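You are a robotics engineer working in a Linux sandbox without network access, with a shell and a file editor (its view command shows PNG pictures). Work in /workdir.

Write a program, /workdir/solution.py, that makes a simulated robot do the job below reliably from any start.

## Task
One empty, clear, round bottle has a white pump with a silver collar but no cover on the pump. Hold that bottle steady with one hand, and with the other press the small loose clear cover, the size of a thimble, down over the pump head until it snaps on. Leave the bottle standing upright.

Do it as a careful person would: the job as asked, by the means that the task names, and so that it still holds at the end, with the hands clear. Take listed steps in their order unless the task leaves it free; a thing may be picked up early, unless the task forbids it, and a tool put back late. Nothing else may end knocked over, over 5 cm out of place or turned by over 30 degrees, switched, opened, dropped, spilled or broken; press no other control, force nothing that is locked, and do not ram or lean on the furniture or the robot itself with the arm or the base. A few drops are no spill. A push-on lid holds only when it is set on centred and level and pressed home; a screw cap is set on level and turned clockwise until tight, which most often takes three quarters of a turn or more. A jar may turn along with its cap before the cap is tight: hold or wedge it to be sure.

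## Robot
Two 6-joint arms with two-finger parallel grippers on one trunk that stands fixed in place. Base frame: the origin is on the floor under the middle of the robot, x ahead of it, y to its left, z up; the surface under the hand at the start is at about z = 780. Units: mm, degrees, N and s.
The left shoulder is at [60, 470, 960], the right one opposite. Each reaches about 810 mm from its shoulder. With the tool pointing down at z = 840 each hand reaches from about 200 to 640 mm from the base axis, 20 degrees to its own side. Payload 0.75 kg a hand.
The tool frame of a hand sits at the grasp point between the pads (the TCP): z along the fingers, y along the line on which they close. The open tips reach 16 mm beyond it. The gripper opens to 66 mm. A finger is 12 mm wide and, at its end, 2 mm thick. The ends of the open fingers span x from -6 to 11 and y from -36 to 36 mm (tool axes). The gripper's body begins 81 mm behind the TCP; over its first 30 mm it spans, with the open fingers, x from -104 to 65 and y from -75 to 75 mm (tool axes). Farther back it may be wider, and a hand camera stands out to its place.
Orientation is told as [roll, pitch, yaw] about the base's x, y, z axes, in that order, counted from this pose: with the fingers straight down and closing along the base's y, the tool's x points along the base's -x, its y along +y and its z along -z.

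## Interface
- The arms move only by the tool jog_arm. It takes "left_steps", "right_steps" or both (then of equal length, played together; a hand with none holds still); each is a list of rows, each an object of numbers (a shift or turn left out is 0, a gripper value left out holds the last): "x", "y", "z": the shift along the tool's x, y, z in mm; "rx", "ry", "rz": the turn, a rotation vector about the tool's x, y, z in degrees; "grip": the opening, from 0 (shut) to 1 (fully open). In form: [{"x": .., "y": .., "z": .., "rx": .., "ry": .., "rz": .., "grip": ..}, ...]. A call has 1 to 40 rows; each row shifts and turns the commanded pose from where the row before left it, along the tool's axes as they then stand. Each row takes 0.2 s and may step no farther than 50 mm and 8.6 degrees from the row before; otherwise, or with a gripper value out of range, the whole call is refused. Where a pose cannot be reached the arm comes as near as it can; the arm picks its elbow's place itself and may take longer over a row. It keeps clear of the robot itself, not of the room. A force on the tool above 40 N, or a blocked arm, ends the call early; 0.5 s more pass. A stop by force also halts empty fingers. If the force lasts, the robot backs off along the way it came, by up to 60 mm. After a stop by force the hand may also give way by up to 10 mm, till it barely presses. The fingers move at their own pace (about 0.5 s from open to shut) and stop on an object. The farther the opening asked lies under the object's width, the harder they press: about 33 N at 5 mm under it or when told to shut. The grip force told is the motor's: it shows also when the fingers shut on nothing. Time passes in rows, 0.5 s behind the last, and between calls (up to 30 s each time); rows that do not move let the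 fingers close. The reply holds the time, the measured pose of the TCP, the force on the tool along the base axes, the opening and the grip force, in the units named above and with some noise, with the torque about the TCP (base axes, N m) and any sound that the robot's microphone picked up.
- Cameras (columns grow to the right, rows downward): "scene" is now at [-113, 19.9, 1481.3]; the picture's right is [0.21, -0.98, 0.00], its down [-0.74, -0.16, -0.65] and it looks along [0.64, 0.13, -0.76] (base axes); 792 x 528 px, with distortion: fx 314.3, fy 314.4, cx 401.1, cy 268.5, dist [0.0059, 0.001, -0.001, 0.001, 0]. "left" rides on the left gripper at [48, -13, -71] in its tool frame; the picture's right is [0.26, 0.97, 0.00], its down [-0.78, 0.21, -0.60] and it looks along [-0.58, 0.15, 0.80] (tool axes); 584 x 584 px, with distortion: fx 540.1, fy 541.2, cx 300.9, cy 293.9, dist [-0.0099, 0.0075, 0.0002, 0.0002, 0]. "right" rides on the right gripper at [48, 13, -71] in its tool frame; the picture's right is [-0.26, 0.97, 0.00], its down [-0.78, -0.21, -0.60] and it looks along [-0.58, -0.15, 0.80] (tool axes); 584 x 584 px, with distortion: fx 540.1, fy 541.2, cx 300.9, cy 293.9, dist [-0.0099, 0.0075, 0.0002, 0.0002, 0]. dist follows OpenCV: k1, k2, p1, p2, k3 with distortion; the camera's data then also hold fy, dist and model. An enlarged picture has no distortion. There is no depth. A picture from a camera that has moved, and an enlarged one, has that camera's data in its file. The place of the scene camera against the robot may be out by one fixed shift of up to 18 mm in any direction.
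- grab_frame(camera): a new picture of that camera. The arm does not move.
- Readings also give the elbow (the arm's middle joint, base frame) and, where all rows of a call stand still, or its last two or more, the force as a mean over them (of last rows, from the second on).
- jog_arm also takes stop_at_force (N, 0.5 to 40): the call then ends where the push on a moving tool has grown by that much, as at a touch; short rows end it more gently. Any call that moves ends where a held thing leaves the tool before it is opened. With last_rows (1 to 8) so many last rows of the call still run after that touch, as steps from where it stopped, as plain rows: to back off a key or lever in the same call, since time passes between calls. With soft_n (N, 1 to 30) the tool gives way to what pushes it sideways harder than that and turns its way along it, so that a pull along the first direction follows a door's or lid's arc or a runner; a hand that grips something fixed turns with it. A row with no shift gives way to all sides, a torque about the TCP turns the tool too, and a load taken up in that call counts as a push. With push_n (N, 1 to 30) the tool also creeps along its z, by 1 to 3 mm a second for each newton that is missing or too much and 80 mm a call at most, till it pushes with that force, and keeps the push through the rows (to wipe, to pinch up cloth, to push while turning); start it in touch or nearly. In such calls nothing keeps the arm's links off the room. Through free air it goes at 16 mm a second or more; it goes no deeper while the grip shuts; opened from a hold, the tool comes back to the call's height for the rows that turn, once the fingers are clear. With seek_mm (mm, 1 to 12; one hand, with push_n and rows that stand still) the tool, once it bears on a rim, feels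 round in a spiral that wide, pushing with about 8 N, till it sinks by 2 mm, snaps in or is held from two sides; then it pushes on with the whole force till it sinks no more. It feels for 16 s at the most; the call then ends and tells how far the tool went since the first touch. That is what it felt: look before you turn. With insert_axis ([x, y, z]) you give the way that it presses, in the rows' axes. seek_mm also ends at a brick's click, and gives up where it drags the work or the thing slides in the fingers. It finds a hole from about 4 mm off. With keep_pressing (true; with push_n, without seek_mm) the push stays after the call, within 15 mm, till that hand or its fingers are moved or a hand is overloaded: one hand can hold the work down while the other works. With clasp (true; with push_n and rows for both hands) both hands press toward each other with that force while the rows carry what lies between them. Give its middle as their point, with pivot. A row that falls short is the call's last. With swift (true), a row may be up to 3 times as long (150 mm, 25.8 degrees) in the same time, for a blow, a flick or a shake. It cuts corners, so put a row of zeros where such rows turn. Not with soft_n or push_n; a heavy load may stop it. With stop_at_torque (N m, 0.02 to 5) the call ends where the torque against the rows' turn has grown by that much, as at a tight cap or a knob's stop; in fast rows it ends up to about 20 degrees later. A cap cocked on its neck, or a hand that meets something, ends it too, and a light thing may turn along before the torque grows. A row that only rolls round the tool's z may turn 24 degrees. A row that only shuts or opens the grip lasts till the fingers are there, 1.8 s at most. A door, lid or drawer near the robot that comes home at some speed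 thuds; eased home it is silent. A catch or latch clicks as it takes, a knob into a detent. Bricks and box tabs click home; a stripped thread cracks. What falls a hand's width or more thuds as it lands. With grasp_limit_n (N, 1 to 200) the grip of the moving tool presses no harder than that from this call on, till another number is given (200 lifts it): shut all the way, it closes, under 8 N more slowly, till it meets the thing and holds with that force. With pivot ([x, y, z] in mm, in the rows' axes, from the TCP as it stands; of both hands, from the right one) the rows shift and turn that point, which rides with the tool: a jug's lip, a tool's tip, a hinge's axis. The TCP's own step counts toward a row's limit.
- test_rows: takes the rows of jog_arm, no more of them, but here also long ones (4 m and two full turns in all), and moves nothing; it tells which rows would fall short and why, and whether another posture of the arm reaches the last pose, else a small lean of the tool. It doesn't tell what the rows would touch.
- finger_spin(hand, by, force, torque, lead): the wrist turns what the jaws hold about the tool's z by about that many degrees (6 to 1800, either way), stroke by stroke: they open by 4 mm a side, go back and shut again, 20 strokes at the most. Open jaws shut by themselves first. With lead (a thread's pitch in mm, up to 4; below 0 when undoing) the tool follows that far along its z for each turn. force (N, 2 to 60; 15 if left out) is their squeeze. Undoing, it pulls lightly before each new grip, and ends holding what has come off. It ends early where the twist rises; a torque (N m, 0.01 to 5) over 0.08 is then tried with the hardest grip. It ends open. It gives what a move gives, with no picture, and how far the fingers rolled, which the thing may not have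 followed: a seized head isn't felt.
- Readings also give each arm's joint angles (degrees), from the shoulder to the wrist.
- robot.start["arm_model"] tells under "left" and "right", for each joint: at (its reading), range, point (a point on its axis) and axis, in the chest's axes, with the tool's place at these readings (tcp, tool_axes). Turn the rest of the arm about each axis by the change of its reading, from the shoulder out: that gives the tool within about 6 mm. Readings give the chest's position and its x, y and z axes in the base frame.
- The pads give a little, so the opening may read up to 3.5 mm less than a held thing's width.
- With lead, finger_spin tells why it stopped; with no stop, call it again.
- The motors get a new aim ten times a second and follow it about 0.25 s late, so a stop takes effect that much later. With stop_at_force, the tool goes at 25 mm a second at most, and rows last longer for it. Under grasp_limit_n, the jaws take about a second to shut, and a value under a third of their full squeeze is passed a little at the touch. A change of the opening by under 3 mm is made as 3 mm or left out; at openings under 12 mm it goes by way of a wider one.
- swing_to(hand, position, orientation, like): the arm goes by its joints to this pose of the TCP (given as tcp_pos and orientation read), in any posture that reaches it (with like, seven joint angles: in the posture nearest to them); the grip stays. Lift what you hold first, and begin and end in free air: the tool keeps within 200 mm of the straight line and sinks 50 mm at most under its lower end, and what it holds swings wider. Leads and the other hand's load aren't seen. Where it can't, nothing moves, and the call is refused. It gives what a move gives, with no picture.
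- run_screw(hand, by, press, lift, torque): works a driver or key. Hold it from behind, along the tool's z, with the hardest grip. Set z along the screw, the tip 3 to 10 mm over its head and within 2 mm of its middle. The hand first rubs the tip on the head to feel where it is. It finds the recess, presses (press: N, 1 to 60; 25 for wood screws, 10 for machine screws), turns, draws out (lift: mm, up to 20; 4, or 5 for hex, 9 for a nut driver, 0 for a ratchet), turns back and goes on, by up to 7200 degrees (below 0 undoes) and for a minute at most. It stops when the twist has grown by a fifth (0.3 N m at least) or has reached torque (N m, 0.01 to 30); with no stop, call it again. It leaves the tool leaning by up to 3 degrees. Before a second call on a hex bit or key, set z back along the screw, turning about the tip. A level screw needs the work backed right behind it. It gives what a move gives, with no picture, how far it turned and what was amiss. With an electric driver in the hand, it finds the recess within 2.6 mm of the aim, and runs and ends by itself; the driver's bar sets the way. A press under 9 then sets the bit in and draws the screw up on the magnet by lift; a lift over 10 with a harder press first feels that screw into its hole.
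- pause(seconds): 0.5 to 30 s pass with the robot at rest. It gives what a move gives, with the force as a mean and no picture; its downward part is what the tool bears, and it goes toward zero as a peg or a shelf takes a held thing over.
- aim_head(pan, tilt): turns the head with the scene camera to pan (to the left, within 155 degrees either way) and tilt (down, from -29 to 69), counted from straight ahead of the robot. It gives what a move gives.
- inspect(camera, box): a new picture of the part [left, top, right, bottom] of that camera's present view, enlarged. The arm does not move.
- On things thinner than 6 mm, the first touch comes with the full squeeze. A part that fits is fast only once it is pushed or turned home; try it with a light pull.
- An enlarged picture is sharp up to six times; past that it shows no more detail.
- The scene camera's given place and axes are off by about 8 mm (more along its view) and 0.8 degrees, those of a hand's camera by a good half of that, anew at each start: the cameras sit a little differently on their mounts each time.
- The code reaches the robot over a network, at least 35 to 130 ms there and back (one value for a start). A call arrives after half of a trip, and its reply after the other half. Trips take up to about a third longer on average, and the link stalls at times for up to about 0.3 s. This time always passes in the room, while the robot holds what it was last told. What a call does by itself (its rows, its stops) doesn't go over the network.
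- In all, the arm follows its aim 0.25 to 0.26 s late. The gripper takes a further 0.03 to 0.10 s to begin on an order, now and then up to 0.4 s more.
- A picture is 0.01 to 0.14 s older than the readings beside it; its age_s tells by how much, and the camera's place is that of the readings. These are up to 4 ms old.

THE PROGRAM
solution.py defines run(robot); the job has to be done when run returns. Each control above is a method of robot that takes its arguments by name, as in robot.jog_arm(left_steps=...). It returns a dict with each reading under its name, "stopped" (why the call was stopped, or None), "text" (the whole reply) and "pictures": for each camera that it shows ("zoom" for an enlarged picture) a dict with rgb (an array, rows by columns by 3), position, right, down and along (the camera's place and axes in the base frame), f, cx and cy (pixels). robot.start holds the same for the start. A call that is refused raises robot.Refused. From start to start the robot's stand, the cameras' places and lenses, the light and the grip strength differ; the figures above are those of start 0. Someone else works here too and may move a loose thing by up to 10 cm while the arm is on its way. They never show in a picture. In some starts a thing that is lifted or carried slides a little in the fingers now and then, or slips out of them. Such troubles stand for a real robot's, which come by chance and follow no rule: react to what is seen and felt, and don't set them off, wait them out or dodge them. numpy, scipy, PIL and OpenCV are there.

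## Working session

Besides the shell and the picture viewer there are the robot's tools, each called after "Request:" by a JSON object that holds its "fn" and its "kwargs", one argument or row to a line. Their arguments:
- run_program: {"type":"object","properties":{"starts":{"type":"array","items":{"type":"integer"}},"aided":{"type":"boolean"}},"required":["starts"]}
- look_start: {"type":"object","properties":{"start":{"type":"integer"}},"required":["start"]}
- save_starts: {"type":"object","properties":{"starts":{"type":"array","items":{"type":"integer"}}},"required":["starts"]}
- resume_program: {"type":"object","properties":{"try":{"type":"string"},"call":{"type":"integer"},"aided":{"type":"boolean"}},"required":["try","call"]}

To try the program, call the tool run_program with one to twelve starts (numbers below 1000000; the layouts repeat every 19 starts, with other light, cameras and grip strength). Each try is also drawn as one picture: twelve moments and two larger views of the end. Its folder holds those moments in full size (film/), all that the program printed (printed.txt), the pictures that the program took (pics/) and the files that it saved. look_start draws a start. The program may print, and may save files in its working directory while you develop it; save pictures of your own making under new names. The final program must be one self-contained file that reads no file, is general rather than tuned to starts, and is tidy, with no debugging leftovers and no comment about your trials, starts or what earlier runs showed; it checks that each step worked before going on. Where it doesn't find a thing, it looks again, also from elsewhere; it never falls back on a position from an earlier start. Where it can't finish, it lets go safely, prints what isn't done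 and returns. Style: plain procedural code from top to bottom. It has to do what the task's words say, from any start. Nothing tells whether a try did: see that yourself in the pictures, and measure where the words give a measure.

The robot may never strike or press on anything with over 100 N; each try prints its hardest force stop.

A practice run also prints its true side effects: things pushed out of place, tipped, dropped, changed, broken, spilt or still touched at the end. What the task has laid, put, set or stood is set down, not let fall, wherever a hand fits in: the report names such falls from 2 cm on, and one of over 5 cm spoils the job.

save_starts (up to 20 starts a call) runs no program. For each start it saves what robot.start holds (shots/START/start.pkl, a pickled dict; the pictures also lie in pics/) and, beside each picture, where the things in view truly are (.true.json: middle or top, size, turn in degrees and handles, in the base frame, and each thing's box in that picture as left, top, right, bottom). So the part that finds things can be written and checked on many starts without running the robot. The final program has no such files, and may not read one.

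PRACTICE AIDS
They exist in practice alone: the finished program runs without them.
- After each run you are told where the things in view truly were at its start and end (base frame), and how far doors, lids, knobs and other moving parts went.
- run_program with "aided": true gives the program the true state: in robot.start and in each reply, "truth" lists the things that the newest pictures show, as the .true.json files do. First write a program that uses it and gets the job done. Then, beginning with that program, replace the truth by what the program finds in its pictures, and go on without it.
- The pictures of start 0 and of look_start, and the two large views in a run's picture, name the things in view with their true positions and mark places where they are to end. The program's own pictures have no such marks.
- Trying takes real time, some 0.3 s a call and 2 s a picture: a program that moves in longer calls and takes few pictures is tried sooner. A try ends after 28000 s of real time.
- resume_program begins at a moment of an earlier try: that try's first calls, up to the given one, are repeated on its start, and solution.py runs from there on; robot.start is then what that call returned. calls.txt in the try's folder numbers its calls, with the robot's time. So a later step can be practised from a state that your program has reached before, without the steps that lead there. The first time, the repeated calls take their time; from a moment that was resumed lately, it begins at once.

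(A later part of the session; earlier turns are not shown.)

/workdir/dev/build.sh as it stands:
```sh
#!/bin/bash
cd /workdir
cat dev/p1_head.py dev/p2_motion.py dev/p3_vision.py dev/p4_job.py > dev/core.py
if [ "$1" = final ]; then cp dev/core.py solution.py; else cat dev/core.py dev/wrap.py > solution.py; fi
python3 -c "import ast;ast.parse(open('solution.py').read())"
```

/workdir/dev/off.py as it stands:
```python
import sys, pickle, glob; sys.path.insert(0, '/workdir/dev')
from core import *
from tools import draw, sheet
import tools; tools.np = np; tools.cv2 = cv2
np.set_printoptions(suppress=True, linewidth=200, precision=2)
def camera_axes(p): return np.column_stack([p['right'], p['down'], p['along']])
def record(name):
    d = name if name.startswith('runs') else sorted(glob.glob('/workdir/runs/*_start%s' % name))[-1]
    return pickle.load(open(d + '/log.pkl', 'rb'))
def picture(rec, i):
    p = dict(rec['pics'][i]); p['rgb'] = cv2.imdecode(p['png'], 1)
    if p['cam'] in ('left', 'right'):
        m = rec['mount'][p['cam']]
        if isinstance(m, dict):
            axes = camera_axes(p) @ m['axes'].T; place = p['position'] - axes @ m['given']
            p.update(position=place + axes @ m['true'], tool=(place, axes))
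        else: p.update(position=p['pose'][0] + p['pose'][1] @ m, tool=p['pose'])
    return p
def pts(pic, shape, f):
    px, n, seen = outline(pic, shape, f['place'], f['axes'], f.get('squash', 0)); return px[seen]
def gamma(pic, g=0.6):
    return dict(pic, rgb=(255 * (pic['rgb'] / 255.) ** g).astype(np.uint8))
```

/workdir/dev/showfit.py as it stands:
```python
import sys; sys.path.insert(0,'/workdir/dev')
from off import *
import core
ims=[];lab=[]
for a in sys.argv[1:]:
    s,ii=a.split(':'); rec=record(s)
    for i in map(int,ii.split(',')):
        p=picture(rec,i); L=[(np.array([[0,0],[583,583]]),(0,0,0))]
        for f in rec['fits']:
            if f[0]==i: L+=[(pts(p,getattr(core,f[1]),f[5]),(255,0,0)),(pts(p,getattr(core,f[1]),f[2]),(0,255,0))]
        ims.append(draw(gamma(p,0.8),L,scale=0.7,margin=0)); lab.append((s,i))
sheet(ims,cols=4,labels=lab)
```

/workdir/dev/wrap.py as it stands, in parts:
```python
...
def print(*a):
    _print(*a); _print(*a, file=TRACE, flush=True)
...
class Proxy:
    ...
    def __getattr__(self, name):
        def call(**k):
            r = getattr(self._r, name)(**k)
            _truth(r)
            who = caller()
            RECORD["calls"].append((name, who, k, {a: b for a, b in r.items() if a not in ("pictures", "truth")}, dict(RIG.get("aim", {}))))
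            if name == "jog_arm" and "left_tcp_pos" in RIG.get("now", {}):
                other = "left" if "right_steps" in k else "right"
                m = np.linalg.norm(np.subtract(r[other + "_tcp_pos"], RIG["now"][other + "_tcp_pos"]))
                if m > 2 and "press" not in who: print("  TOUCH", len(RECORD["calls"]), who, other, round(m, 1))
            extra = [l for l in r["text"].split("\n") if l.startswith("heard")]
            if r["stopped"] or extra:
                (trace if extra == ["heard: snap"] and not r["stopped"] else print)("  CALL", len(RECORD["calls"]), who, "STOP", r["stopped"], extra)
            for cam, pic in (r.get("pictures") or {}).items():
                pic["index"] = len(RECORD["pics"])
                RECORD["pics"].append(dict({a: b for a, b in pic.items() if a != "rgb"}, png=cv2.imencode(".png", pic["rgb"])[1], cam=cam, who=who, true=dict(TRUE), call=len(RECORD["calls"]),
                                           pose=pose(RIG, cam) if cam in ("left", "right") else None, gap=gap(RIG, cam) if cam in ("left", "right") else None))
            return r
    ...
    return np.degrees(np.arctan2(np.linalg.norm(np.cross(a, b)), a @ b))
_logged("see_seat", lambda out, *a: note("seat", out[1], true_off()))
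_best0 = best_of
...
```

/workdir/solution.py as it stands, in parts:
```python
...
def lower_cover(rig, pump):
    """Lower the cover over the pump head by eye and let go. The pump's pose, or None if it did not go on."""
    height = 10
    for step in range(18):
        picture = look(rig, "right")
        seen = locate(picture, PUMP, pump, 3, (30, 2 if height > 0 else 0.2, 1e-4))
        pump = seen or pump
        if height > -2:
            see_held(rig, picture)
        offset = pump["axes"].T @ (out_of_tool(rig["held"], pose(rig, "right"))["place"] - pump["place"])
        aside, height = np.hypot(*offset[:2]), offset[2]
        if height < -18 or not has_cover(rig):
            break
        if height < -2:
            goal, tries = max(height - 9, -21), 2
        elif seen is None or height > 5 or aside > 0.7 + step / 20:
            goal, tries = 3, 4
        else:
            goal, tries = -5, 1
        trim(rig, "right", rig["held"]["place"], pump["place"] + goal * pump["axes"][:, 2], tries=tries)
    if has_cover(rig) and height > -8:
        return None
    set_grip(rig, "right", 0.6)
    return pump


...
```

Request:
{"fn": "run_program", "kwargs": {
  "starts": [14,22,33,34,42,43,44,45],
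  "aided": true
}}

```text
start 14: the program ran to its end; ended at 148 s after 111 calls; force stops 0; side effects: none; picture: runs/016_start14/film.png
truly, at the start (base frame, mm): round bottle middle [500.0, -70.0, 843.0], turned -90.0 degrees; treatment pump middle [500.0, -70.0, 853.0], turned -90.0 degrees; clear round bottle pump head middle [500.0, -70.0, 925.0], slid to -0.0 (shut 0.0, open 5.0); overcap middle [340.0, -100.0, 794.0], turned -90.0 degrees; round bottle middle [517.0, 111.0, 799.0], turned 2.0 degrees; overcap middle [627.0, -447.0, 927.0], turned -90.0 degrees; clear lotion sample bottle pump head middle [627.0, -447.0, 929.0], slid to -0.0 (shut 0.0, open 5.0); treatment pump middle [627.0, -447.0, 857.0], turned -90.0 degrees; round bottle middle [555.0, 111.0, 799.0], turned 2.0 degrees; drip tray middle [575.0, -395.0, 791.0], turned -90.0 degrees; round bottle middle [593.0, 112.0, 799.0], turned 1.0 degrees; lotion sample bottle middle [627.0, -447.0, 846.0], turned -90.0 degrees
truly, at the end (base frame, mm): round bottle middle [502.0, -69.0, 843.0], turned -90.0 degrees; treatment pump middle [502.0, -69.0, 853.0], turned -90.0 degrees; overcap middle [502.0, -69.0, 923.0], turned -62.0 degrees; clear round bottle pump head middle [502.0, -69.0, 925.0], slid to -0.0 (shut 0.0, open 5.0); short treatment pump middle [503.0, 435.0, 848.0], turned -78.0 degrees; square bottle middle [503.0, 435.0, 838.0], turned -78.0 degrees; round bottle middle [517.0, 111.0, 799.0], turned 2.0 degrees; round bottle middle [555.0, 111.0, 799.0], turned 2.0 degrees; slim bottle middle [595.0, 410.0, 854.0], turned -90.0 degrees; overcap middle [627.0, -447.0, 927.0], turned -90.0 degrees; clear lotion sample bottle pump head middle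 [627.0, -447.0, 929.0], slid to -0.0 (shut 0.0, open 5.0); treatment pump middle [627.0, -447.0, 857.0], turned -90.0 degrees; drip tray middle [575.0, -395.0, 791.0], turned -90.0 degrees; slim bottle middle [585.0, 475.0, 854.0], turned -90.0 degrees; round bottle middle [593.0, 112.0, 799.0], turned 1.0 degrees; overcap middle [590.0, 545.0, 946.0], turned -90.0 degrees
truly, parts that move: clear round bottle pump head slides from 0 (shut) to 5 (open) mm: -0 at the start, -0 to -0 on the way, -0 at the end; clear lotion sample bottle pump head slides from 0 (shut) to 5 (open) mm: -0 at the start, -0 to -0 on the way, -0 at the end; brown slim bottle pump head slides from 0 (shut) to 5 (open) mm: -0 at the start, -0 to -0 on the way, -0 at the end
  UNSURE pic 18 do_job/lower_cover PUMP 0.0
pressed 4 True
Done: the cover is on and the bottle stands.
END [502. -69. 923.] 0 [502. -69. 853.] 0 calls 111 pics 36

start 22: the program ran to its end; ended at 146 s after 105 calls; force stops 0; side effects: none; picture: runs/016_start22/film.png
truly, at the start (base frame, mm): round bottle middle [550.0, -70.0, 843.0], turned -90.0 degrees; treatment pump middle [550.0, -70.0, 853.0], turned -90.0 degrees; clear round bottle pump head middle [550.0, -70.0, 925.0], slid to -0.0 (shut 0.0, open 5.0); overcap middle [390.0, -100.0, 794.0], turned -90.0 degrees; round bottle middle [567.0, 111.0, 799.0], turned 2.0 degrees; round bottle middle [605.0, 111.0, 799.0], turned 2.0 degrees; round bottle middle [643.0, 112.0, 799.0], turned 1.0 degrees
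truly, at the end (base frame, mm): round bottle middle [552.0, -68.0, 843.0], turned -89.0 degrees; treatment pump middle [552.0, -68.0, 853.0], turned -89.0 degrees; short treatment pump middle [553.0, 435.0, 848.0], turned -78.0 degrees; overcap middle [552.0, -68.0, 923.0], turned -67.0 degrees; clear round bottle pump head middle [552.0, -68.0, 925.0], slid to -0.0 (shut 0.0, open 5.0); square bottle middle [553.0, 435.0, 838.0], turned -78.0 degrees; round bottle middle [567.0, 111.0, 799.0], turned 2.0 degrees; slim bottle middle [645.0, 410.0, 854.0], turned -90.0 degrees; round bottle middle [605.0, 111.0, 799.0], turned 2.0 degrees; drip tray middle [625.0, -395.0, 791.0], turned -90.0 degrees; treatment pump middle [677.0, -447.0, 857.0], turned -90.0 degrees; slim bottle middle [635.0, 475.0, 854.0], turned -90.0 degrees; overcap middle [640.0, 545.0, 946.0], turned -90.0 degrees; brown slim bottle pump head middle [640.0, 545.0, 948.0], slid to -0.0 (shut 0.0, open 5.0); round bottle middle [643.0, 112.0, 799.0], turned 1.0 degrees
truly, parts that move: clear round bottle pump head slides from 0 (shut) to 5 (open) mm: -0 at the start, -0 to -0 on the way, -0 at the end; clear lotion sample bottle pump head slides from 0 (shut) to 5 (open) mm: -0 at the start, -0 to -0 on the way, -0 at the end; clear square bottle pump head slides from 0 (shut) to 5 (open) mm: -0 at the start, -0 to -0 on the way, -0 at the end; brown slim bottle pump head slides from 0 (shut) to 5 (open) mm: -0 at the start, -0 to -0 on the way, -0 at the end
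  TOUCH 29 do_job/hold_bottle/command/jog right 2.0
pressed 5 True
Done: the cover is on and the bottle stands.
END [552. -68. 923.] 0 [552. -68. 853.] 0 calls 105 pics 31

start 33: the program ran to its end; ended at 145 s after 98 calls; force stops 0; side effects: none; picture: runs/016_start33/film.png
truly, at the start (base frame, mm): round bottle middle [500.0, -70.0, 843.0], turned -90.0 degrees; treatment pump middle [500.0, -70.0, 853.0], turned -90.0 degrees; clear round bottle pump head middle [500.0, -70.0, 925.0], slid to -0.0 (shut 0.0, open 5.0); overcap middle [340.0, -100.0, 794.0], turned -90.0 degrees; round bottle middle [517.0, 111.0, 799.0], turned 2.0 degrees; round bottle middle [555.0, 111.0, 799.0], turned 2.0 degrees; round bottle middle [593.0, 112.0, 799.0], turned 1.0 degrees; round bottle middle [630.0, 114.0, 799.0], turned -179.0 degrees; clear lotion sample bottle pump head middle [627.0, -447.0, 929.0], slid to -0.0 (shut 0.0, open 5.0); treatment pump middle [627.0, -447.0, 857.0], turned -90.0 degrees; drip tray middle [575.0, -395.0, 791.0], turned -90.0 degrees; lotion sample bottle middle [627.0, -447.0, 846.0], turned -90.0 degrees; overcap middle [503.0, 435.0, 914.0], turned -78.0 degrees; clear square bottle pump head middle [503.0, 435.0, 916.0], slid to -0.0 (shut 0.0, open 5.0); short treatment pump middle [503.0, 435.0, 848.0], turned -78.0 degrees
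truly, at the end (base frame, mm): round bottle middle [502.0, -69.0, 843.0], turned -89.0 degrees; treatment pump middle [502.0, -69.0, 853.0], turned -89.0 degrees; overcap middle [502.0, -69.0, 923.0], turned -68.0 degrees; clear round bottle pump head middle [502.0, -69.0, 925.0], slid to -0.0 (shut 0.0, open 5.0); square bottle middle [503.0, 435.0, 838.0], turned -78.0 degrees; round bottle middle [517.0, 111.0, 799.0], turned 2.0 degrees; round bottle middle [555.0, 111.0, 799.0], turned 2.0 degrees; slim bottle middle [595.0, 410.0, 854.0], turned -90.0 degrees; overcap middle [627.0, -447.0, 927.0], turned -90.0 degrees; clear lotion sample bottle pump head middle [627.0, -447.0, 929.0], slid to -0.0 (shut 0.0, open 5.0); treatment pump middle [627.0, -447.0, 857.0], turned -90.0 degrees; drip tray middle [575.0, -395.0, 791.0], turned -90.0 degrees; slim bottle middle [585.0, 475.0, 854.0], turned -90.0 degrees; round bottle middle [593.0, 112.0, 799.0], turned 1.0 degrees; brown slim bottle pump head middle [590.0, 545.0, 948.0], slid to -0.0 (shut 0.0, open 5.0); lotion sample bottle middle [627.0, -447.0, 846.0], turned -90.0 degrees
truly, parts that move: clear round bottle pump head slides from 0 (shut) to 5 (open) mm: -0 at the start, -0 to -0 on the way, -0 at the end; clear lotion sample bottle pump head slides from 0 (shut) to 5 (open) mm: -0 at the start, -0 to -0 on the way, -0 at the end; clear square bottle pump head slides from 0 (shut) to 5 (open) mm: -0 at the start, -0 to -0 on the way, -0 at the end; brown slim bottle pump head slides from 0 (shut) to 5 (open) mm: -0 at the start, -0 to -0 on the way, -0 at the end
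  UNSURE pic 18 do_job/lower_cover PUMP 0.0
pressed 5 True
Done: the cover is on and the bottle stands.
END [502. -69. 923.] 0 [502. -69. 853.] 0 calls 98 pics 29

start 34: the program ran to its end; ended at 156 s after 111 calls; force stops 0; side effects: none; picture: runs/016_start34/film.png
truly, at the start (base frame, mm): round bottle middle [500.0, -20.0, 843.0], turned -90.0 degrees; treatment pump middle [500.0, -20.0, 853.0], turned -90.0 degrees; clear round bottle pump head middle [500.0, -20.0, 925.0], slid to -0.0 (shut 0.0, open 5.0); overcap middle [340.0, -50.0, 794.0], turned -90.0 degrees; round bottle middle [517.0, 161.0, 799.0], turned 2.0 degrees; round bottle middle [555.0, 161.0, 799.0], turned 2.0 degrees; round bottle middle [593.0, 162.0, 799.0], turned 1.0 degrees; round bottle middle [630.0, 164.0, 799.0], turned -179.0 degrees; drip tray middle [575.0, -345.0, 791.0], turned -90.0 degrees; treatment pump middle [627.0, -397.0, 857.0], turned -90.0 degrees; overcap middle [503.0, 485.0, 914.0], turned -78.0 degrees; clear square bottle pump head middle [503.0, 485.0, 916.0], slid to -0.0 (shut 0.0, open 5.0); short treatment pump middle [503.0, 485.0, 848.0], turned -78.0 degrees; lotion sample bottle middle [627.0, -397.0, 846.0], turned -90.0 degrees; square bottle middle [503.0, 485.0, 838.0], turned -78.0 degrees
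truly, at the end (base frame, mm): round bottle middle [499.0, -18.0, 843.0], turned -90.0 degrees; treatment pump middle [499.0, -18.0, 853.0], turned -90.0 degrees; overcap middle [499.0, -18.0, 924.0], turned -63.0 degrees; clear round bottle pump head middle [500.0, -18.0, 925.0], slid to -0.0 (shut 0.0, open 5.0); round bottle middle [517.0, 161.0, 799.0], turned 2.0 degrees; overcap middle [627.0, -397.0, 927.0], turned -90.0 degrees; clear lotion sample bottle pump head middle [627.0, -397.0, 929.0], slid to -0.0 (shut 0.0, open 5.0); round bottle middle [555.0, 161.0, 799.0], turned 2.0 degrees; square bottle middle [503.0, 485.0, 838.0], turned -78.0 degrees; treatment pump middle [627.0, -397.0, 857.0], turned -90.0 degrees; drip tray middle [575.0, -345.0, 791.0], turned -90.0 degrees; round bottle middle [593.0, 162.0, 799.0], turned 1.0 degrees; lotion sample bottle middle [627.0, -397.0, 846.0], turned -90.0 degrees; slim bottle middle [595.0, 460.0, 854.0], turned -90.0 degrees; round bottle middle [630.0, 164.0, 799.0], turned -179.0 degrees
truly, parts that move: clear round bottle pump head slides from 0 (shut) to 5 (open) mm: -0 at the start, -0 to -0 on the way, -0 at the end; clear square bottle pump head slides from 0 (shut) to 5 (open) mm: -0 at the start, -0 to -0 on the way, -0 at the end; clear lotion sample bottle pump head slides from 0 (shut) to 5 (open) mm: -0 at the start, -0 to -0 on the way, -0 at the end
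pressed 5 True
Done: the cover is on and the bottle stands.
END [499. -18. 924.] 0 [499. -18. 853.] 0 calls 111 pics 33

start 42: the program ran to its end; ended at 142 s after 105 calls; force stops 0; side effects: none; picture: runs/016_start42/film.png
truly, at the start (base frame, mm): round bottle middle [500.0, -20.0, 843.0], turned -90.0 degrees; treatment pump middle [500.0, -20.0, 853.0], turned -90.0 degrees; clear round bottle pump head middle [500.0, -20.0, 925.0], slid to -0.0 (shut 0.0, open 5.0); overcap middle [340.0, -50.0, 794.0], turned -90.0 degrees; round bottle middle [517.0, 161.0, 799.0], turned 2.0 degrees; round bottle middle [555.0, 161.0, 799.0], turned 2.0 degrees; round bottle middle [593.0, 162.0, 799.0], turned 1.0 degrees; round bottle middle [630.0, 164.0, 799.0], turned -179.0 degrees; drip tray middle [575.0, -345.0, 791.0], turned -90.0 degrees; treatment pump middle [627.0, -397.0, 857.0], turned -90.0 degrees; overcap middle [503.0, 485.0, 914.0], turned -78.0 degrees; clear square bottle pump head middle [503.0, 485.0, 916.0], slid to -0.0 (shut 0.0, open 5.0); short treatment pump middle [503.0, 485.0, 848.0], turned -78.0 degrees; lotion sample bottle middle [627.0, -397.0, 846.0], turned -90.0 degrees
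truly, at the end (base frame, mm): round bottle middle [501.0, -17.0, 843.0], turned -86.0 degrees; treatment pump middle [501.0, -17.0, 853.0], turned -86.0 degrees; short treatment pump middle [503.0, 485.0, 848.0], turned -78.0 degrees; round bottle middle [517.0, 161.0, 799.0], turned 2.0 degrees; overcap middle [501.0, -17.0, 923.0], turned -56.0 degrees; clear round bottle pump head middle [501.0, -17.0, 925.0], slid to -0.0 (shut 0.0, open 5.0); square bottle middle [503.0, 485.0, 838.0], turned -78.0 degrees; round bottle middle [555.0, 161.0, 799.0], turned 2.0 degrees; overcap middle [627.0, -397.0, 927.0], turned -90.0 degrees; clear lotion sample bottle pump head middle [627.0, -397.0, 929.0], slid to -0.0 (shut 0.0, open 5.0); treatment pump middle [627.0, -397.0, 857.0], turned -90.0 degrees; drip tray middle [575.0, -345.0, 791.0], turned -90.0 degrees; round bottle middle [593.0, 162.0, 799.0], turned 1.0 degrees; slim bottle middle [595.0, 460.0, 854.0], turned -90.0 degrees; lotion sample bottle middle [627.0, -397.0, 846.0], turned -90.0 degrees; round bottle middle [630.0, 164.0, 799.0], turned -179.0 degrees
truly, parts that move: clear round bottle pump head slides from 0 (shut) to 5 (open) mm: -0 at the start, -0 to -0 on the way, -0 at the end; clear square bottle pump head slides from 0 (shut) to 5 (open) mm: -0 at the start, -0 to -0 on the way, -0 at the end; brown slim bottle pump head slides from 0 (shut) to 5 (open) mm: -0 at the start, -0 to -0 on the way, -0 at the end; clear lotion sample bottle pump head slides from 0 (shut) to 5 (open) mm: -0 at the start, -0 to -0 on the way, -0 at the end
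pressed 4 True
Done: the cover is on and the bottle stands.
END [501. -17. 923.] 0 [501. -17. 853.] 0 calls 105 pics 31

start 43: the program ran to its end; ended at 148 s after 101 calls; force stops 0; side effects: none; picture: runs/016_start43/film.png
truly, at the start (base frame, mm): round bottle middle [500.0, -70.0, 843.0], turned -90.0 degrees; treatment pump middle [500.0, -70.0, 853.0], turned -90.0 degrees; clear round bottle pump head middle [500.0, -70.0, 925.0], slid to -0.0 (shut 0.0, open 5.0); overcap middle [340.0, -100.0, 794.0], turned -90.0 degrees; round bottle middle [517.0, 111.0, 799.0], turned 2.0 degrees; round bottle middle [555.0, 111.0, 799.0], turned 2.0 degrees; round bottle middle [593.0, 112.0, 799.0], turned 1.0 degrees; overcap middle [503.0, 435.0, 914.0], turned -78.0 degrees; clear square bottle pump head middle [503.0, 435.0, 916.0], slid to -0.0 (shut 0.0, open 5.0)
truly, at the end (base frame, mm): round bottle middle [505.0, -71.0, 843.0], turned -85.0 degrees; treatment pump middle [505.0, -71.0, 853.0], turned -85.0 degrees; overcap middle [505.0, -71.0, 924.0], turned -46.0 degrees; clear round bottle pump head middle [505.0, -71.0, 925.0], slid to -0.0 (shut 0.0, open 5.0); square bottle middle [503.0, 435.0, 838.0], turned -78.0 degrees; round bottle middle [517.0, 111.0, 799.0], turned 2.0 degrees; round bottle middle [555.0, 111.0, 799.0], turned 2.0 degrees; slim bottle middle [595.0, 410.0, 854.0], turned -90.0 degrees; treatment pump middle [627.0, -447.0, 857.0], turned -90.0 degrees; drip tray middle [575.0, -395.0, 791.0], turned -90.0 degrees; slim bottle middle [585.0, 475.0, 854.0], turned -90.0 degrees; round bottle middle [593.0, 112.0, 799.0], turned 1.0 degrees; overcap middle [590.0, 545.0, 946.0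], turned -90.0 degrees; brown slim bottle pump head middle [590.0, 545.0, 948.0], slid to -0.0 (shut 0.0, open 5.0); medium treatment pump middle [590.0, 545.0, 864.0], turned -90.0 degrees; lotion sample bottle middle [627.0, -447.0, 846.0], turned -90.0 degrees
truly, parts that move: clear round bottle pump head slides from 0 (shut) to 5 (open) mm: -0 at the start, -0 to -0 on the way, -0 at the end; clear square bottle pump head slides from 0 (shut) to 5 (open) mm: -0 at the start, -0 to -0 on the way, -0 at the end; clear lotion sample bottle pump head slides from 0 (shut) to 5 (open) mm: -0 at the start, -0 to -0 on the way, -0 at the end; brown slim bottle pump head slides from 0 (shut) to 5 (open) mm: -0 at the start, -0 to -0 on the way, -0 at the end
  UNSURE pic 18 do_job/lower_cover PUMP 0.0
  UNSURE pic 24 do_job/lower_cover PUMP 0.57
  UNSURE pic 25 do_job/lower_cover PUMP 0.46
  UNSURE pic 26 do_job/lower_cover PUMP 0.5
pressed 3 True
Done: the cover is on and the bottle stands.
END [505. -71. 924.] 0 [505. -71. 853.] 0 calls 101 pics 31

start 44: the program ran to its end; ended at 137 s after 95 calls; force stops 0; side effects: none; picture: runs/016_start44/film.png
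truly, at the start (base frame, mm): round bottle middle [550.0, -70.0, 843.0], turned -90.0 degrees; treatment pump middle [550.0, -70.0, 853.0], turned -90.0 degrees; clear round bottle pump head middle [550.0, -70.0, 925.0], slid to -0.0 (shut 0.0, open 5.0); overcap middle [390.0, -100.0, 794.0], turned -90.0 degrees; round bottle middle [567.0, 111.0, 799.0], turned 2.0 degrees; round bottle middle [605.0, 111.0, 799.0], turned 2.0 degrees; round bottle middle [643.0, 112.0, 799.0], turned 1.0 degrees; drip tray middle [625.0, -395.0, 791.0], turned -90.0 degrees; round bottle middle [680.0, 114.0, 799.0], turned -179.0 degrees; clear lotion sample bottle pump head middle [677.0, -447.0, 929.0], slid to -0.0 (shut 0.0, open 5.0); overcap middle [553.0, 435.0, 914.0], turned -78.0 degrees; clear square bottle pump head middle [553.0, 435.0, 916.0], slid to -0.0 (shut 0.0, open 5.0); treatment pump middle [677.0, -447.0, 857.0], turned -90.0 degrees; short treatment pump middle [553.0, 435.0, 848.0], turned -78.0 degrees; lotion sample bottle middle [677.0, -447.0, 846.0], turned -90.0 degrees; square bottle middle [553.0, 435.0, 838.0], turned -78.0 degrees
truly, at the end (base frame, mm): round bottle middle [555.0, -73.0, 843.0], turned -90.0 degrees; treatment pump middle [555.0, -73.0, 853.0], turned -90.0 degrees; short treatment pump middle [553.0, 435.0, 848.0], turned -78.0 degrees; overcap middle [555.0, -73.0, 924.0], turned -68.0 degrees; clear round bottle pump head middle [555.0, -73.0, 925.0], slid to -0.0 (shut 0.0, open 5.0); square bottle middle [553.0, 435.0, 838.0], turned -78.0 degrees; round bottle middle [567.0, 111.0, 799.0], turned 2.0 degrees; round bottle middle [605.0, 111.0, 799.0], turned 2.0 degrees; slim bottle middle [645.0, 410.0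, 854.0], turned -90.0 degrees; slim bottle middle [635.0, 475.0, 854.0], turned -90.0 degrees; drip tray middle [625.0, -395.0, 791.0], turned -90.0 degrees; treatment pump middle [677.0, -447.0, 857.0], turned -90.0 degrees; overcap middle [640.0, 545.0, 946.0], turned -90.0 degrees; round bottle middle [643.0, 112.0, 799.0], turned 1.0 degrees; brown slim bottle pump head middle [640.0, 545.0, 948.0], slid to -0.0 (shut 0.0, open 5.0)
truly, parts that move: clear round bottle pump head slides from 0 (shut) to 5 (open) mm: -0 at the start, -0 to -0 on the way, -0 at the end; clear lotion sample bottle pump head slides from 0 (shut) to 5 (open) mm: -0 at the start, -0 to -0 on the way, -0 at the end; clear square bottle pump head slides from 0 (shut) to 5 (open) mm: -0 at the start, -0 to -0 on the way, -0 at the end; brown slim bottle pump head slides from 0 (shut) to 5 (open) mm: -0 at the start, -0 to -0 on the way, -0 at the end
  TOUCH 27 do_job/hold_bottle/command/jog right 2.1
  UNSURE pic 23 do_job/lower_cover PUMP 0.58
  UNSURE pic 24 do_job/lower_cover PUMP 0.57
pressed 6 True
Done: the cover is on and the bottle stands.
END [555. -73. 924.] 0 [555. -73. 853.] 0 calls 95 pics 29

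start 45: the program ran to its end; ended at 132 s after 95 calls; force stops 0; side effects: none; picture: runs/016_start45/film.png
truly, at the start (base frame, mm): round bottle middle [500.0, -20.0, 843.0], turned -90.0 degrees; treatment pump middle [500.0, -20.0, 853.0], turned -90.0 degrees; clear round bottle pump head middle [500.0, -20.0, 925.0], slid to -0.0 (shut 0.0, open 5.0); overcap middle [340.0, -50.0, 794.0], turned -90.0 degrees; round bottle middle [517.0, 161.0, 799.0], turned 2.0 degrees; round bottle middle [555.0, 161.0, 799.0], turned 2.0 degrees; round bottle middle [593.0, 162.0, 799.0], turned 1.0 degrees; round bottle middle [630.0, 164.0, 799.0], turned -179.0 degrees; drip tray middle [575.0, -345.0, 791.0], turned -90.0 degrees; overcap middle [627.0, -397.0, 927.0], turned -90.0 degrees; clear lotion sample bottle pump head middle [627.0, -397.0, 929.0], slid to -0.0 (shut 0.0, open 5.0); overcap middle [503.0, 485.0, 914.0], turned -78.0 degrees; clear square bottle pump head middle [503.0, 485.0, 916.0], slid to -0.0 (shut 0.0, open 5.0); treatment pump middle [627.0, -397.0, 857.0], turned -90.0 degrees; short treatment pump middle [503.0, 485.0, 848.0], turned -78.0 degrees; lotion sample bottle middle [627.0, -397.0, 846.0], turned -90.0 degrees
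truly, at the end (base frame, mm): round bottle middle [500.0, -20.0, 843.0], turned -91.0 degrees; treatment pump middle [500.0, -20.0, 853.0], turned -91.0 degrees; short treatment pump middle [503.0, 485.0, 848.0], turned -78.0 degrees; overcap middle [500.0, -20.0, 924.0], turned -57.0 degrees; clear round bottle pump head middle [500.0, -20.0, 925.0], slid to -0.0 (shut 0.0, open 5.0); round bottle middle [517.0, 161.0, 799.0], turned 2.0 degrees; square bottle middle [503.0, 485.0, 838.0], turned -78.0 degrees; round bottle middle [555.0, 161.0, 799.0], turned 2.0 degrees; overcap middle [627.0, -397.0, 927.0], turned -90.0 degrees; clear lotion sample bottle pump head middle [627.0, -397.0, 929.0], slid to -0.0 (shut 0.0, open 5.0); treatment pump middle [627.0, -397.0, 857.0], turned -90.0 degrees; drip tray middle [575.0, -345.0, 791.0], turned -90.0 degrees; round bottle middle [593.0, 162.0, 799.0], turned 1.0 degrees; slim bottle middle [595.0, 460.0, 854.0], turned -90.0 degrees; lotion sample bottle middle [627.0, -397.0, 846.0], turned -90.0 degrees; round bottle middle [630.0, 164.0, 799.0], turned -179.0 degrees
truly, parts that move: clear round bottle pump head slides from 0 (shut) to 5 (open) mm: -0 at the start, -0 to -0 on the way, -0 at the end; clear lotion sample bottle pump head slides from 0 (shut) to 5 (open) mm: -0 at the start, -0 to -0 on the way, -0 at the end; clear square bottle pump head slides from 0 (shut) to 5 (open) mm: -0 at the start, -0 to -0 on the way, -0 at the end; brown slim bottle pump head slides from 0 (shut) to 5 (open) mm: -0 at the start, -0 to -0 on the way, -0 at the end
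SLID [-0.2 -0.1 -2.4] 1.9 pic 16
SLID [ 0.2 -0.1 -2.4] 0.4 pic 17
pressed 4 True
Done: the cover is on and the bottle stands.
END [500. -20. 924.] 0 [500. -20. 853.] 0 calls 95 pics 29
```

```bash
cd /workdir; cat > /tmp/c.py <<'E'
import sys; sys.path.insert(0,'/workdir/dev')
from off import *
for s,c in ((22,29),(44,27),(45,27)):
    rec=record(str(s))
    for k in range(c-6,c+3):
        n,who,kw,r,aim=rec['calls'][k]
        if 'left_tcp_pos' in r: print(k+1,n,who[:30],r.get('left_tcp_pos'),r.get('right_tcp_pos'),r.get('right_force'),r.get('right_joint angles'))
    print()
E
python3 /tmp/c.py; sed -n '/bring_over ok/,/lower_cover ok/p' runs/016_start43/trace.txt | cut -c1-150;  python3 dev/showfit.py 43:15,16,19,24,25,26,27,28 44:23,24,25,26
```

```text
24 jog_arm do_job/stand_by/command/jog [300.5, 269.1, 1047.0] [375.8, -91.6, 996.3] [-0.4, -2.2, -9.9] [61.4, 11.3, 0.0, 96.2, -37.5, 51.9, 66.5]
25 jog_arm do_job/stand_by/command/jog [300.5, 269.1, 1047.1] [448.0, -127.0, 1002.0] [-6.4, -4.6, -4.9] [42.4, 8.6, 0.0, 99.6, -4.5, 31.6, 6.7]
26 aim_head do_job/find_bottle/view_of/zoo [300.5, 269.1, 1047.2] [448.3, -126.5, 1002.4] [-6.0, -3.8, -4.9] [42.4, 8.6, 0.0, 99.5, -4.5, 31.6, 6.7]
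29 jog_arm do_job/hold_bottle/command/jog [421.6, 19.5, 954.1] [449.0, -126.3, 1004.3] [-3.4, -2.6, -3.7] [42.4, 8.6, 0.0, 99.3, -4.5, 31.6, 6.7]
30 jog_arm do_job/hold_bottle/command/jog [447.6, 2.4, 879.6] [449.3, -126.1, 1004.8] [-2.1, -0.8, -2.7] [42.4, 8.6, 0.0, 99.2, -4.5, 31.6, 6.7]
32 jog_arm steer/turn_joints/command/jog [502.8, -48.5, 854.1] [449.9, -126.0, 1005.8] [-0.7, 0.6, -2.0] [42.3, 8.5, 0.0, 99.1, -4.5, 31.5, 6.6]

22 jog_arm do_job/stand_by/command/jog [299.8, 270.3, 1048.9] [387.6, -89.3, 994.4] [0.2, -0.3, -8.2] [60.8, 12.5, 0.0, 95.9, -40.6, 50.3, 66.8]
23 jog_arm do_job/stand_by/command/jog [299.8, 270.3, 1049.0] [447.7, -117.8, 999.5] [-4.1, -1.9, -4.8] [43.2, 9.8, 0.0, 98.3, -4.6, 31.8, 6.6]
24 aim_head do_job/find_bottle/view_of/zoo [299.8, 270.3, 1049.1] [448.0, -117.7, 1000.1] [-2.7, -1.8, -4.1] [43.2, 9.8, 0.0, 98.3, -4.6, 31.7, 6.6]
27 jog_arm do_job/hold_bottle/command/jog [422.1, 30.7, 955.6] [448.8, -117.4, 1002.0] [-1.7, -1.0, -3.4] [43.1, 9.8, 0.0, 98.1, -4.6, 31.7, 6.6]
28 jog_arm do_job/hold_bottle/command/jog [446.0, 10.7, 881.2] [449.2, -117.2, 1002.4] [-0.6, -0.1, -3.0] [43.1, 9.7, 0.0, 98.0, -4.6, 31.7, 6.6]
30 jog_arm steer/turn_joints/command/jog [507.3, -46.8, 859.9] [449.5, -116.9, 1003.7] [0.2, 0.4, -1.7] [43.1, 9.7, 0.0, 97.9, -4.6, 31.6, 6.6]

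23 jog_arm steer/turn_joints/command/jog [299.9, 268.1, 1044.9] [340.4, -57.6, 821.6] [1.5, 2.4, -10.0] [65.8, 28.5, 0.0, 108.0, -63.4, 28.9, 100.9]
24 jog_arm do_job/stand_by/command/jog [299.9, 268.2, 1045.0] [339.3, -56.5, 995.4] [0.5, -1.2, -10.2] [66.0, 11.9, 0.0, 95.0, -34.3, 50.7, 64.3]
25 jog_arm do_job/stand_by/command/jog [299.9, 268.2, 1045.1] [421.6, -84.5, 1001.6] [-0.2, 1.9, -3.5] [47.7, 10.4, 0.0, 97.4, -4.6, 31.6, 6.7]
26 aim_head do_job/find_bottle/view_of/zoo [299.5, 268.1, 1045.3] [421.7, -84.5, 1001.9] [0.5, 1.8, -2.1] [47.7, 10.3, 0.0, 97.4, -4.6, 31.6, 6.6]
29 jog_arm do_job/hold_bottle/command/jog [384.9, 68.6, 958.0] [422.1, -84.6, 1003.1] [0.3, 2.4, -2.4] [47.7, 10.3, 0.0, 97.3, -4.6, 31.6, 6.6]
30 jog_arm do_job/hold_bottle/command/jog [411.2, 49.8, 883.9] [422.2, -84.6, 1003.4] [0.5, 2.3, -2.8] [47.7, 10.3, 0.0, 97.3, -4.6, 31.6, 6.6]

    bring_over ok [495.4 -59.6 941.9] 35.3 19.8
  pic 18 do_job/lower_cover PUMP: [498.7 -58.9 940.8] lean [-3.2  2.7] sq -0.000 score 0.29 q 0.00
  UNSURE pic 18 do_job/lower_cover PUMP 0.0
  pic 18 do_job/lower_cover/see_held/see_held NEAR_COVER: [494.2 -59.1 952. ] lean [-3.4  2.2] sq 0.054 score 0.64 q 0.58
    off [-3.6  2.1 11.4] true [-0.1  2.8 10.3] gap 19.8
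  TRUTH cap [502.0, -69.0, 956.0] tilt 1
      trim [ 1.3 -0.3 -7.1] -> [ 0.2 -1.1 -0. ] in 4 call 53
  pic 19 do_job/lower_cover PUMP: [496.2 -59.8 943.7] lean [-3.3  2.9] sq 0.000 score 0.45 q 0.87
  pic 19 do_job/lower_cover/see_held/see_held NEAR_COVER: [495.3 -58.2 944.8] lean [-3.   2.8] sq -0.001 score 0.57 q 0.57
    off [0.1 1.7 1.3] true [0.5 3.6 1.3] gap 20.9
      trim [ 0.9 -1.3  1.8] -> [-0.5  0.  -0. ] in 4 call 58
  pic 20 do_job/lower_cover PUMP: [496.2 -59.9 945.2] lean [-3.5  2.9] sq 0.000 score 0.40 q 0.88
  pic 20 do_job/lower_cover/see_held/see_held NEAR_COVER: [496.7 -59.5 946.7] lean [-2.9  2.8] sq -0.001 score 0.57 q 0.55
    off [ 0.5 -0.1  1.5] true [1.3 1.5 1.3] gap 20.9
  TRUTH cap [503.0, -69.0, 952.0] tilt 1
      trim [-0.  -0.6 -6.5] -> [-0.1  0.5  0.1] in 1 call 60
  pic 21 do_job/lower_cover PUMP: [496.1 -59.7 945.7] lean [-3.3  3.2] sq 0.000 score 0.42 q 0.65
  pic 21 do_job/lower_cover/see_held/see_held NEAR_COVER: [496.8 -60.7 940.1] lean [-2.4  3.3] sq -0.000 score 0.59 q 0.59
    off [-0.3 -0.6 -5.6] true [ 0.7  0.7 -4.7] gap 20.9
  TRUTH cap [503.0, -69.0, 944.0] tilt 2
      trim [ 0.3  0.1 -9. ] -> [-0.1 -0.1 -0.7] in 1 call 62
  pic 22 do_job/lower_cover PUMP: [495.5 -59.3 946.1] lean [-3.3  3.2] sq -0.000 score 0.53 q 0.68
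      trim [-0.2  0.  -6.7] -> [-1.  -1.3 -5.2] in 2 call 65
  pic 23 do_job/lower_cover PUMP: [495.5 -58.7 944.8] lean [-3.3  3.2] sq -0.000 score 0.55 q 0.78
      trim [-1.  -0.7 -6.5] -> [ 0.5 -1.6 -4.3] in 2 call 68
  pic 24 do_job/lower_cover PUMP: [494.2 -58.  942.6] lean [-3.4  3.4] sq 0.000 score 0.53 q 0.57
  UNSURE pic 24 do_job/lower_cover PUMP 0.57
      trim [ 0.5 -1.6 -4.3] -> [ 1.5 -0.7 -3.1] in 2 call 71
  pic 25 do_job/lower_cover PUMP: [494.  -57.6 947.8] lean [-3.3  3.2] sq 0.000 score 0.48 q 0.46
  UNSURE pic 25 do_job/lower_cover PUMP 0.46
      trim [ 1.5 -0.7 -3.1] -> [ 1.3 -0.5 -1.7] in 2 call 74
  pic 26 do_job/lower_cover PUMP: [494.3 -57.7 948.1] lean [-3.3  3.1] sq -0.000 score 0.47 q 0.50
  UNSURE pic 26 do_job/lower_cover PUMP 0.5
  TRUTH cap [500.0, -67.0, 931.0] tilt 2
    lower_cover ok [495.5 -58.7 944.8] 34.9 40.0
```

View /tmp/m.png

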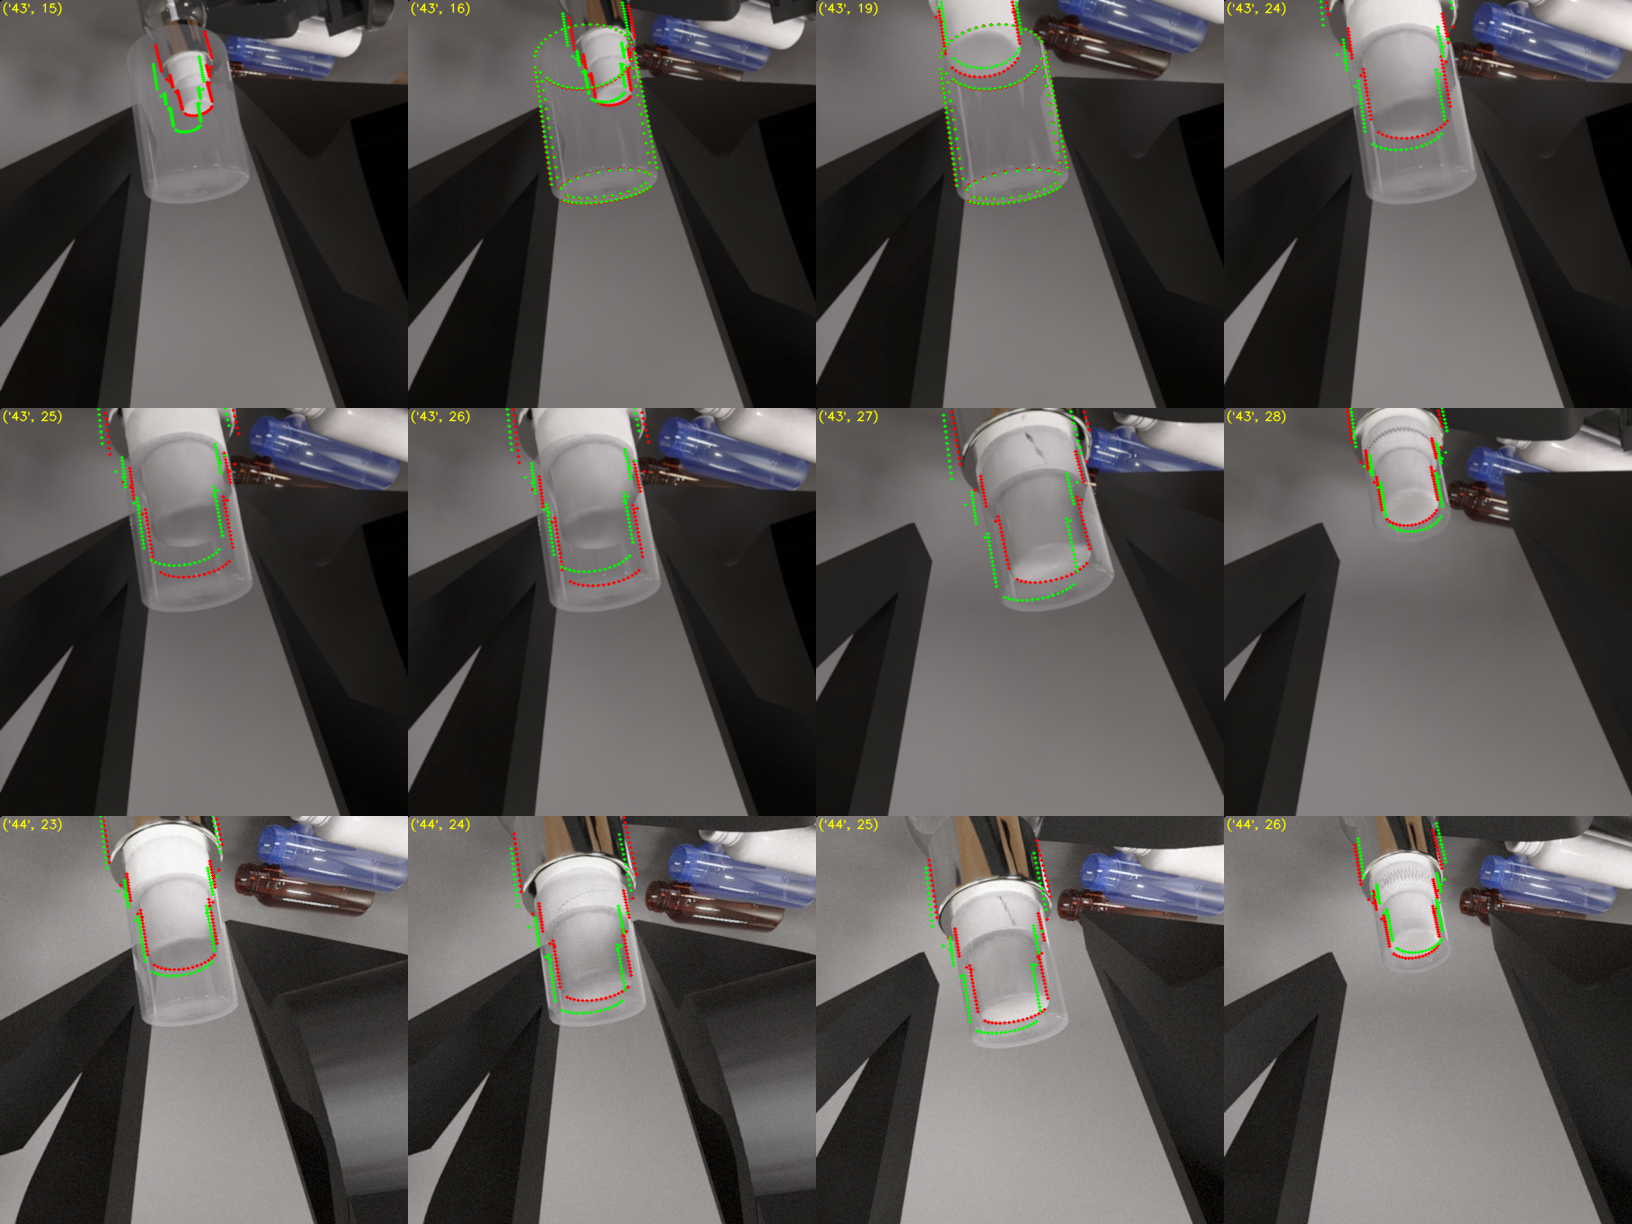

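```bash
cd /workdir; sed -i 's/if m > 2 and "press"/if m > 2.6 and "press"/' dev/wrap.py; dev/build.sh; sed -i 's/if height < -18 or not has_cover/if height < -10 or not has_cover/; s/max(height - 9, -21), 2/max(height - 9, -12), 2/' solution.py; sed -i 's/note("seat", out\[1\], true_off())/print("seat", out[1] and round(out[1], 1), true_off())/' solution.py; grep -n "height < -10\|height - 9\|\"seat\"" solution.py
```

```text
614:        if height < -10 or not has_cover(rig):
617:            goal, tries = max(height - 9, -12), 2
875:_logged("see_seat", lambda out, *a: print("seat", out[1] and round(out[1], 1), true_off()))
```

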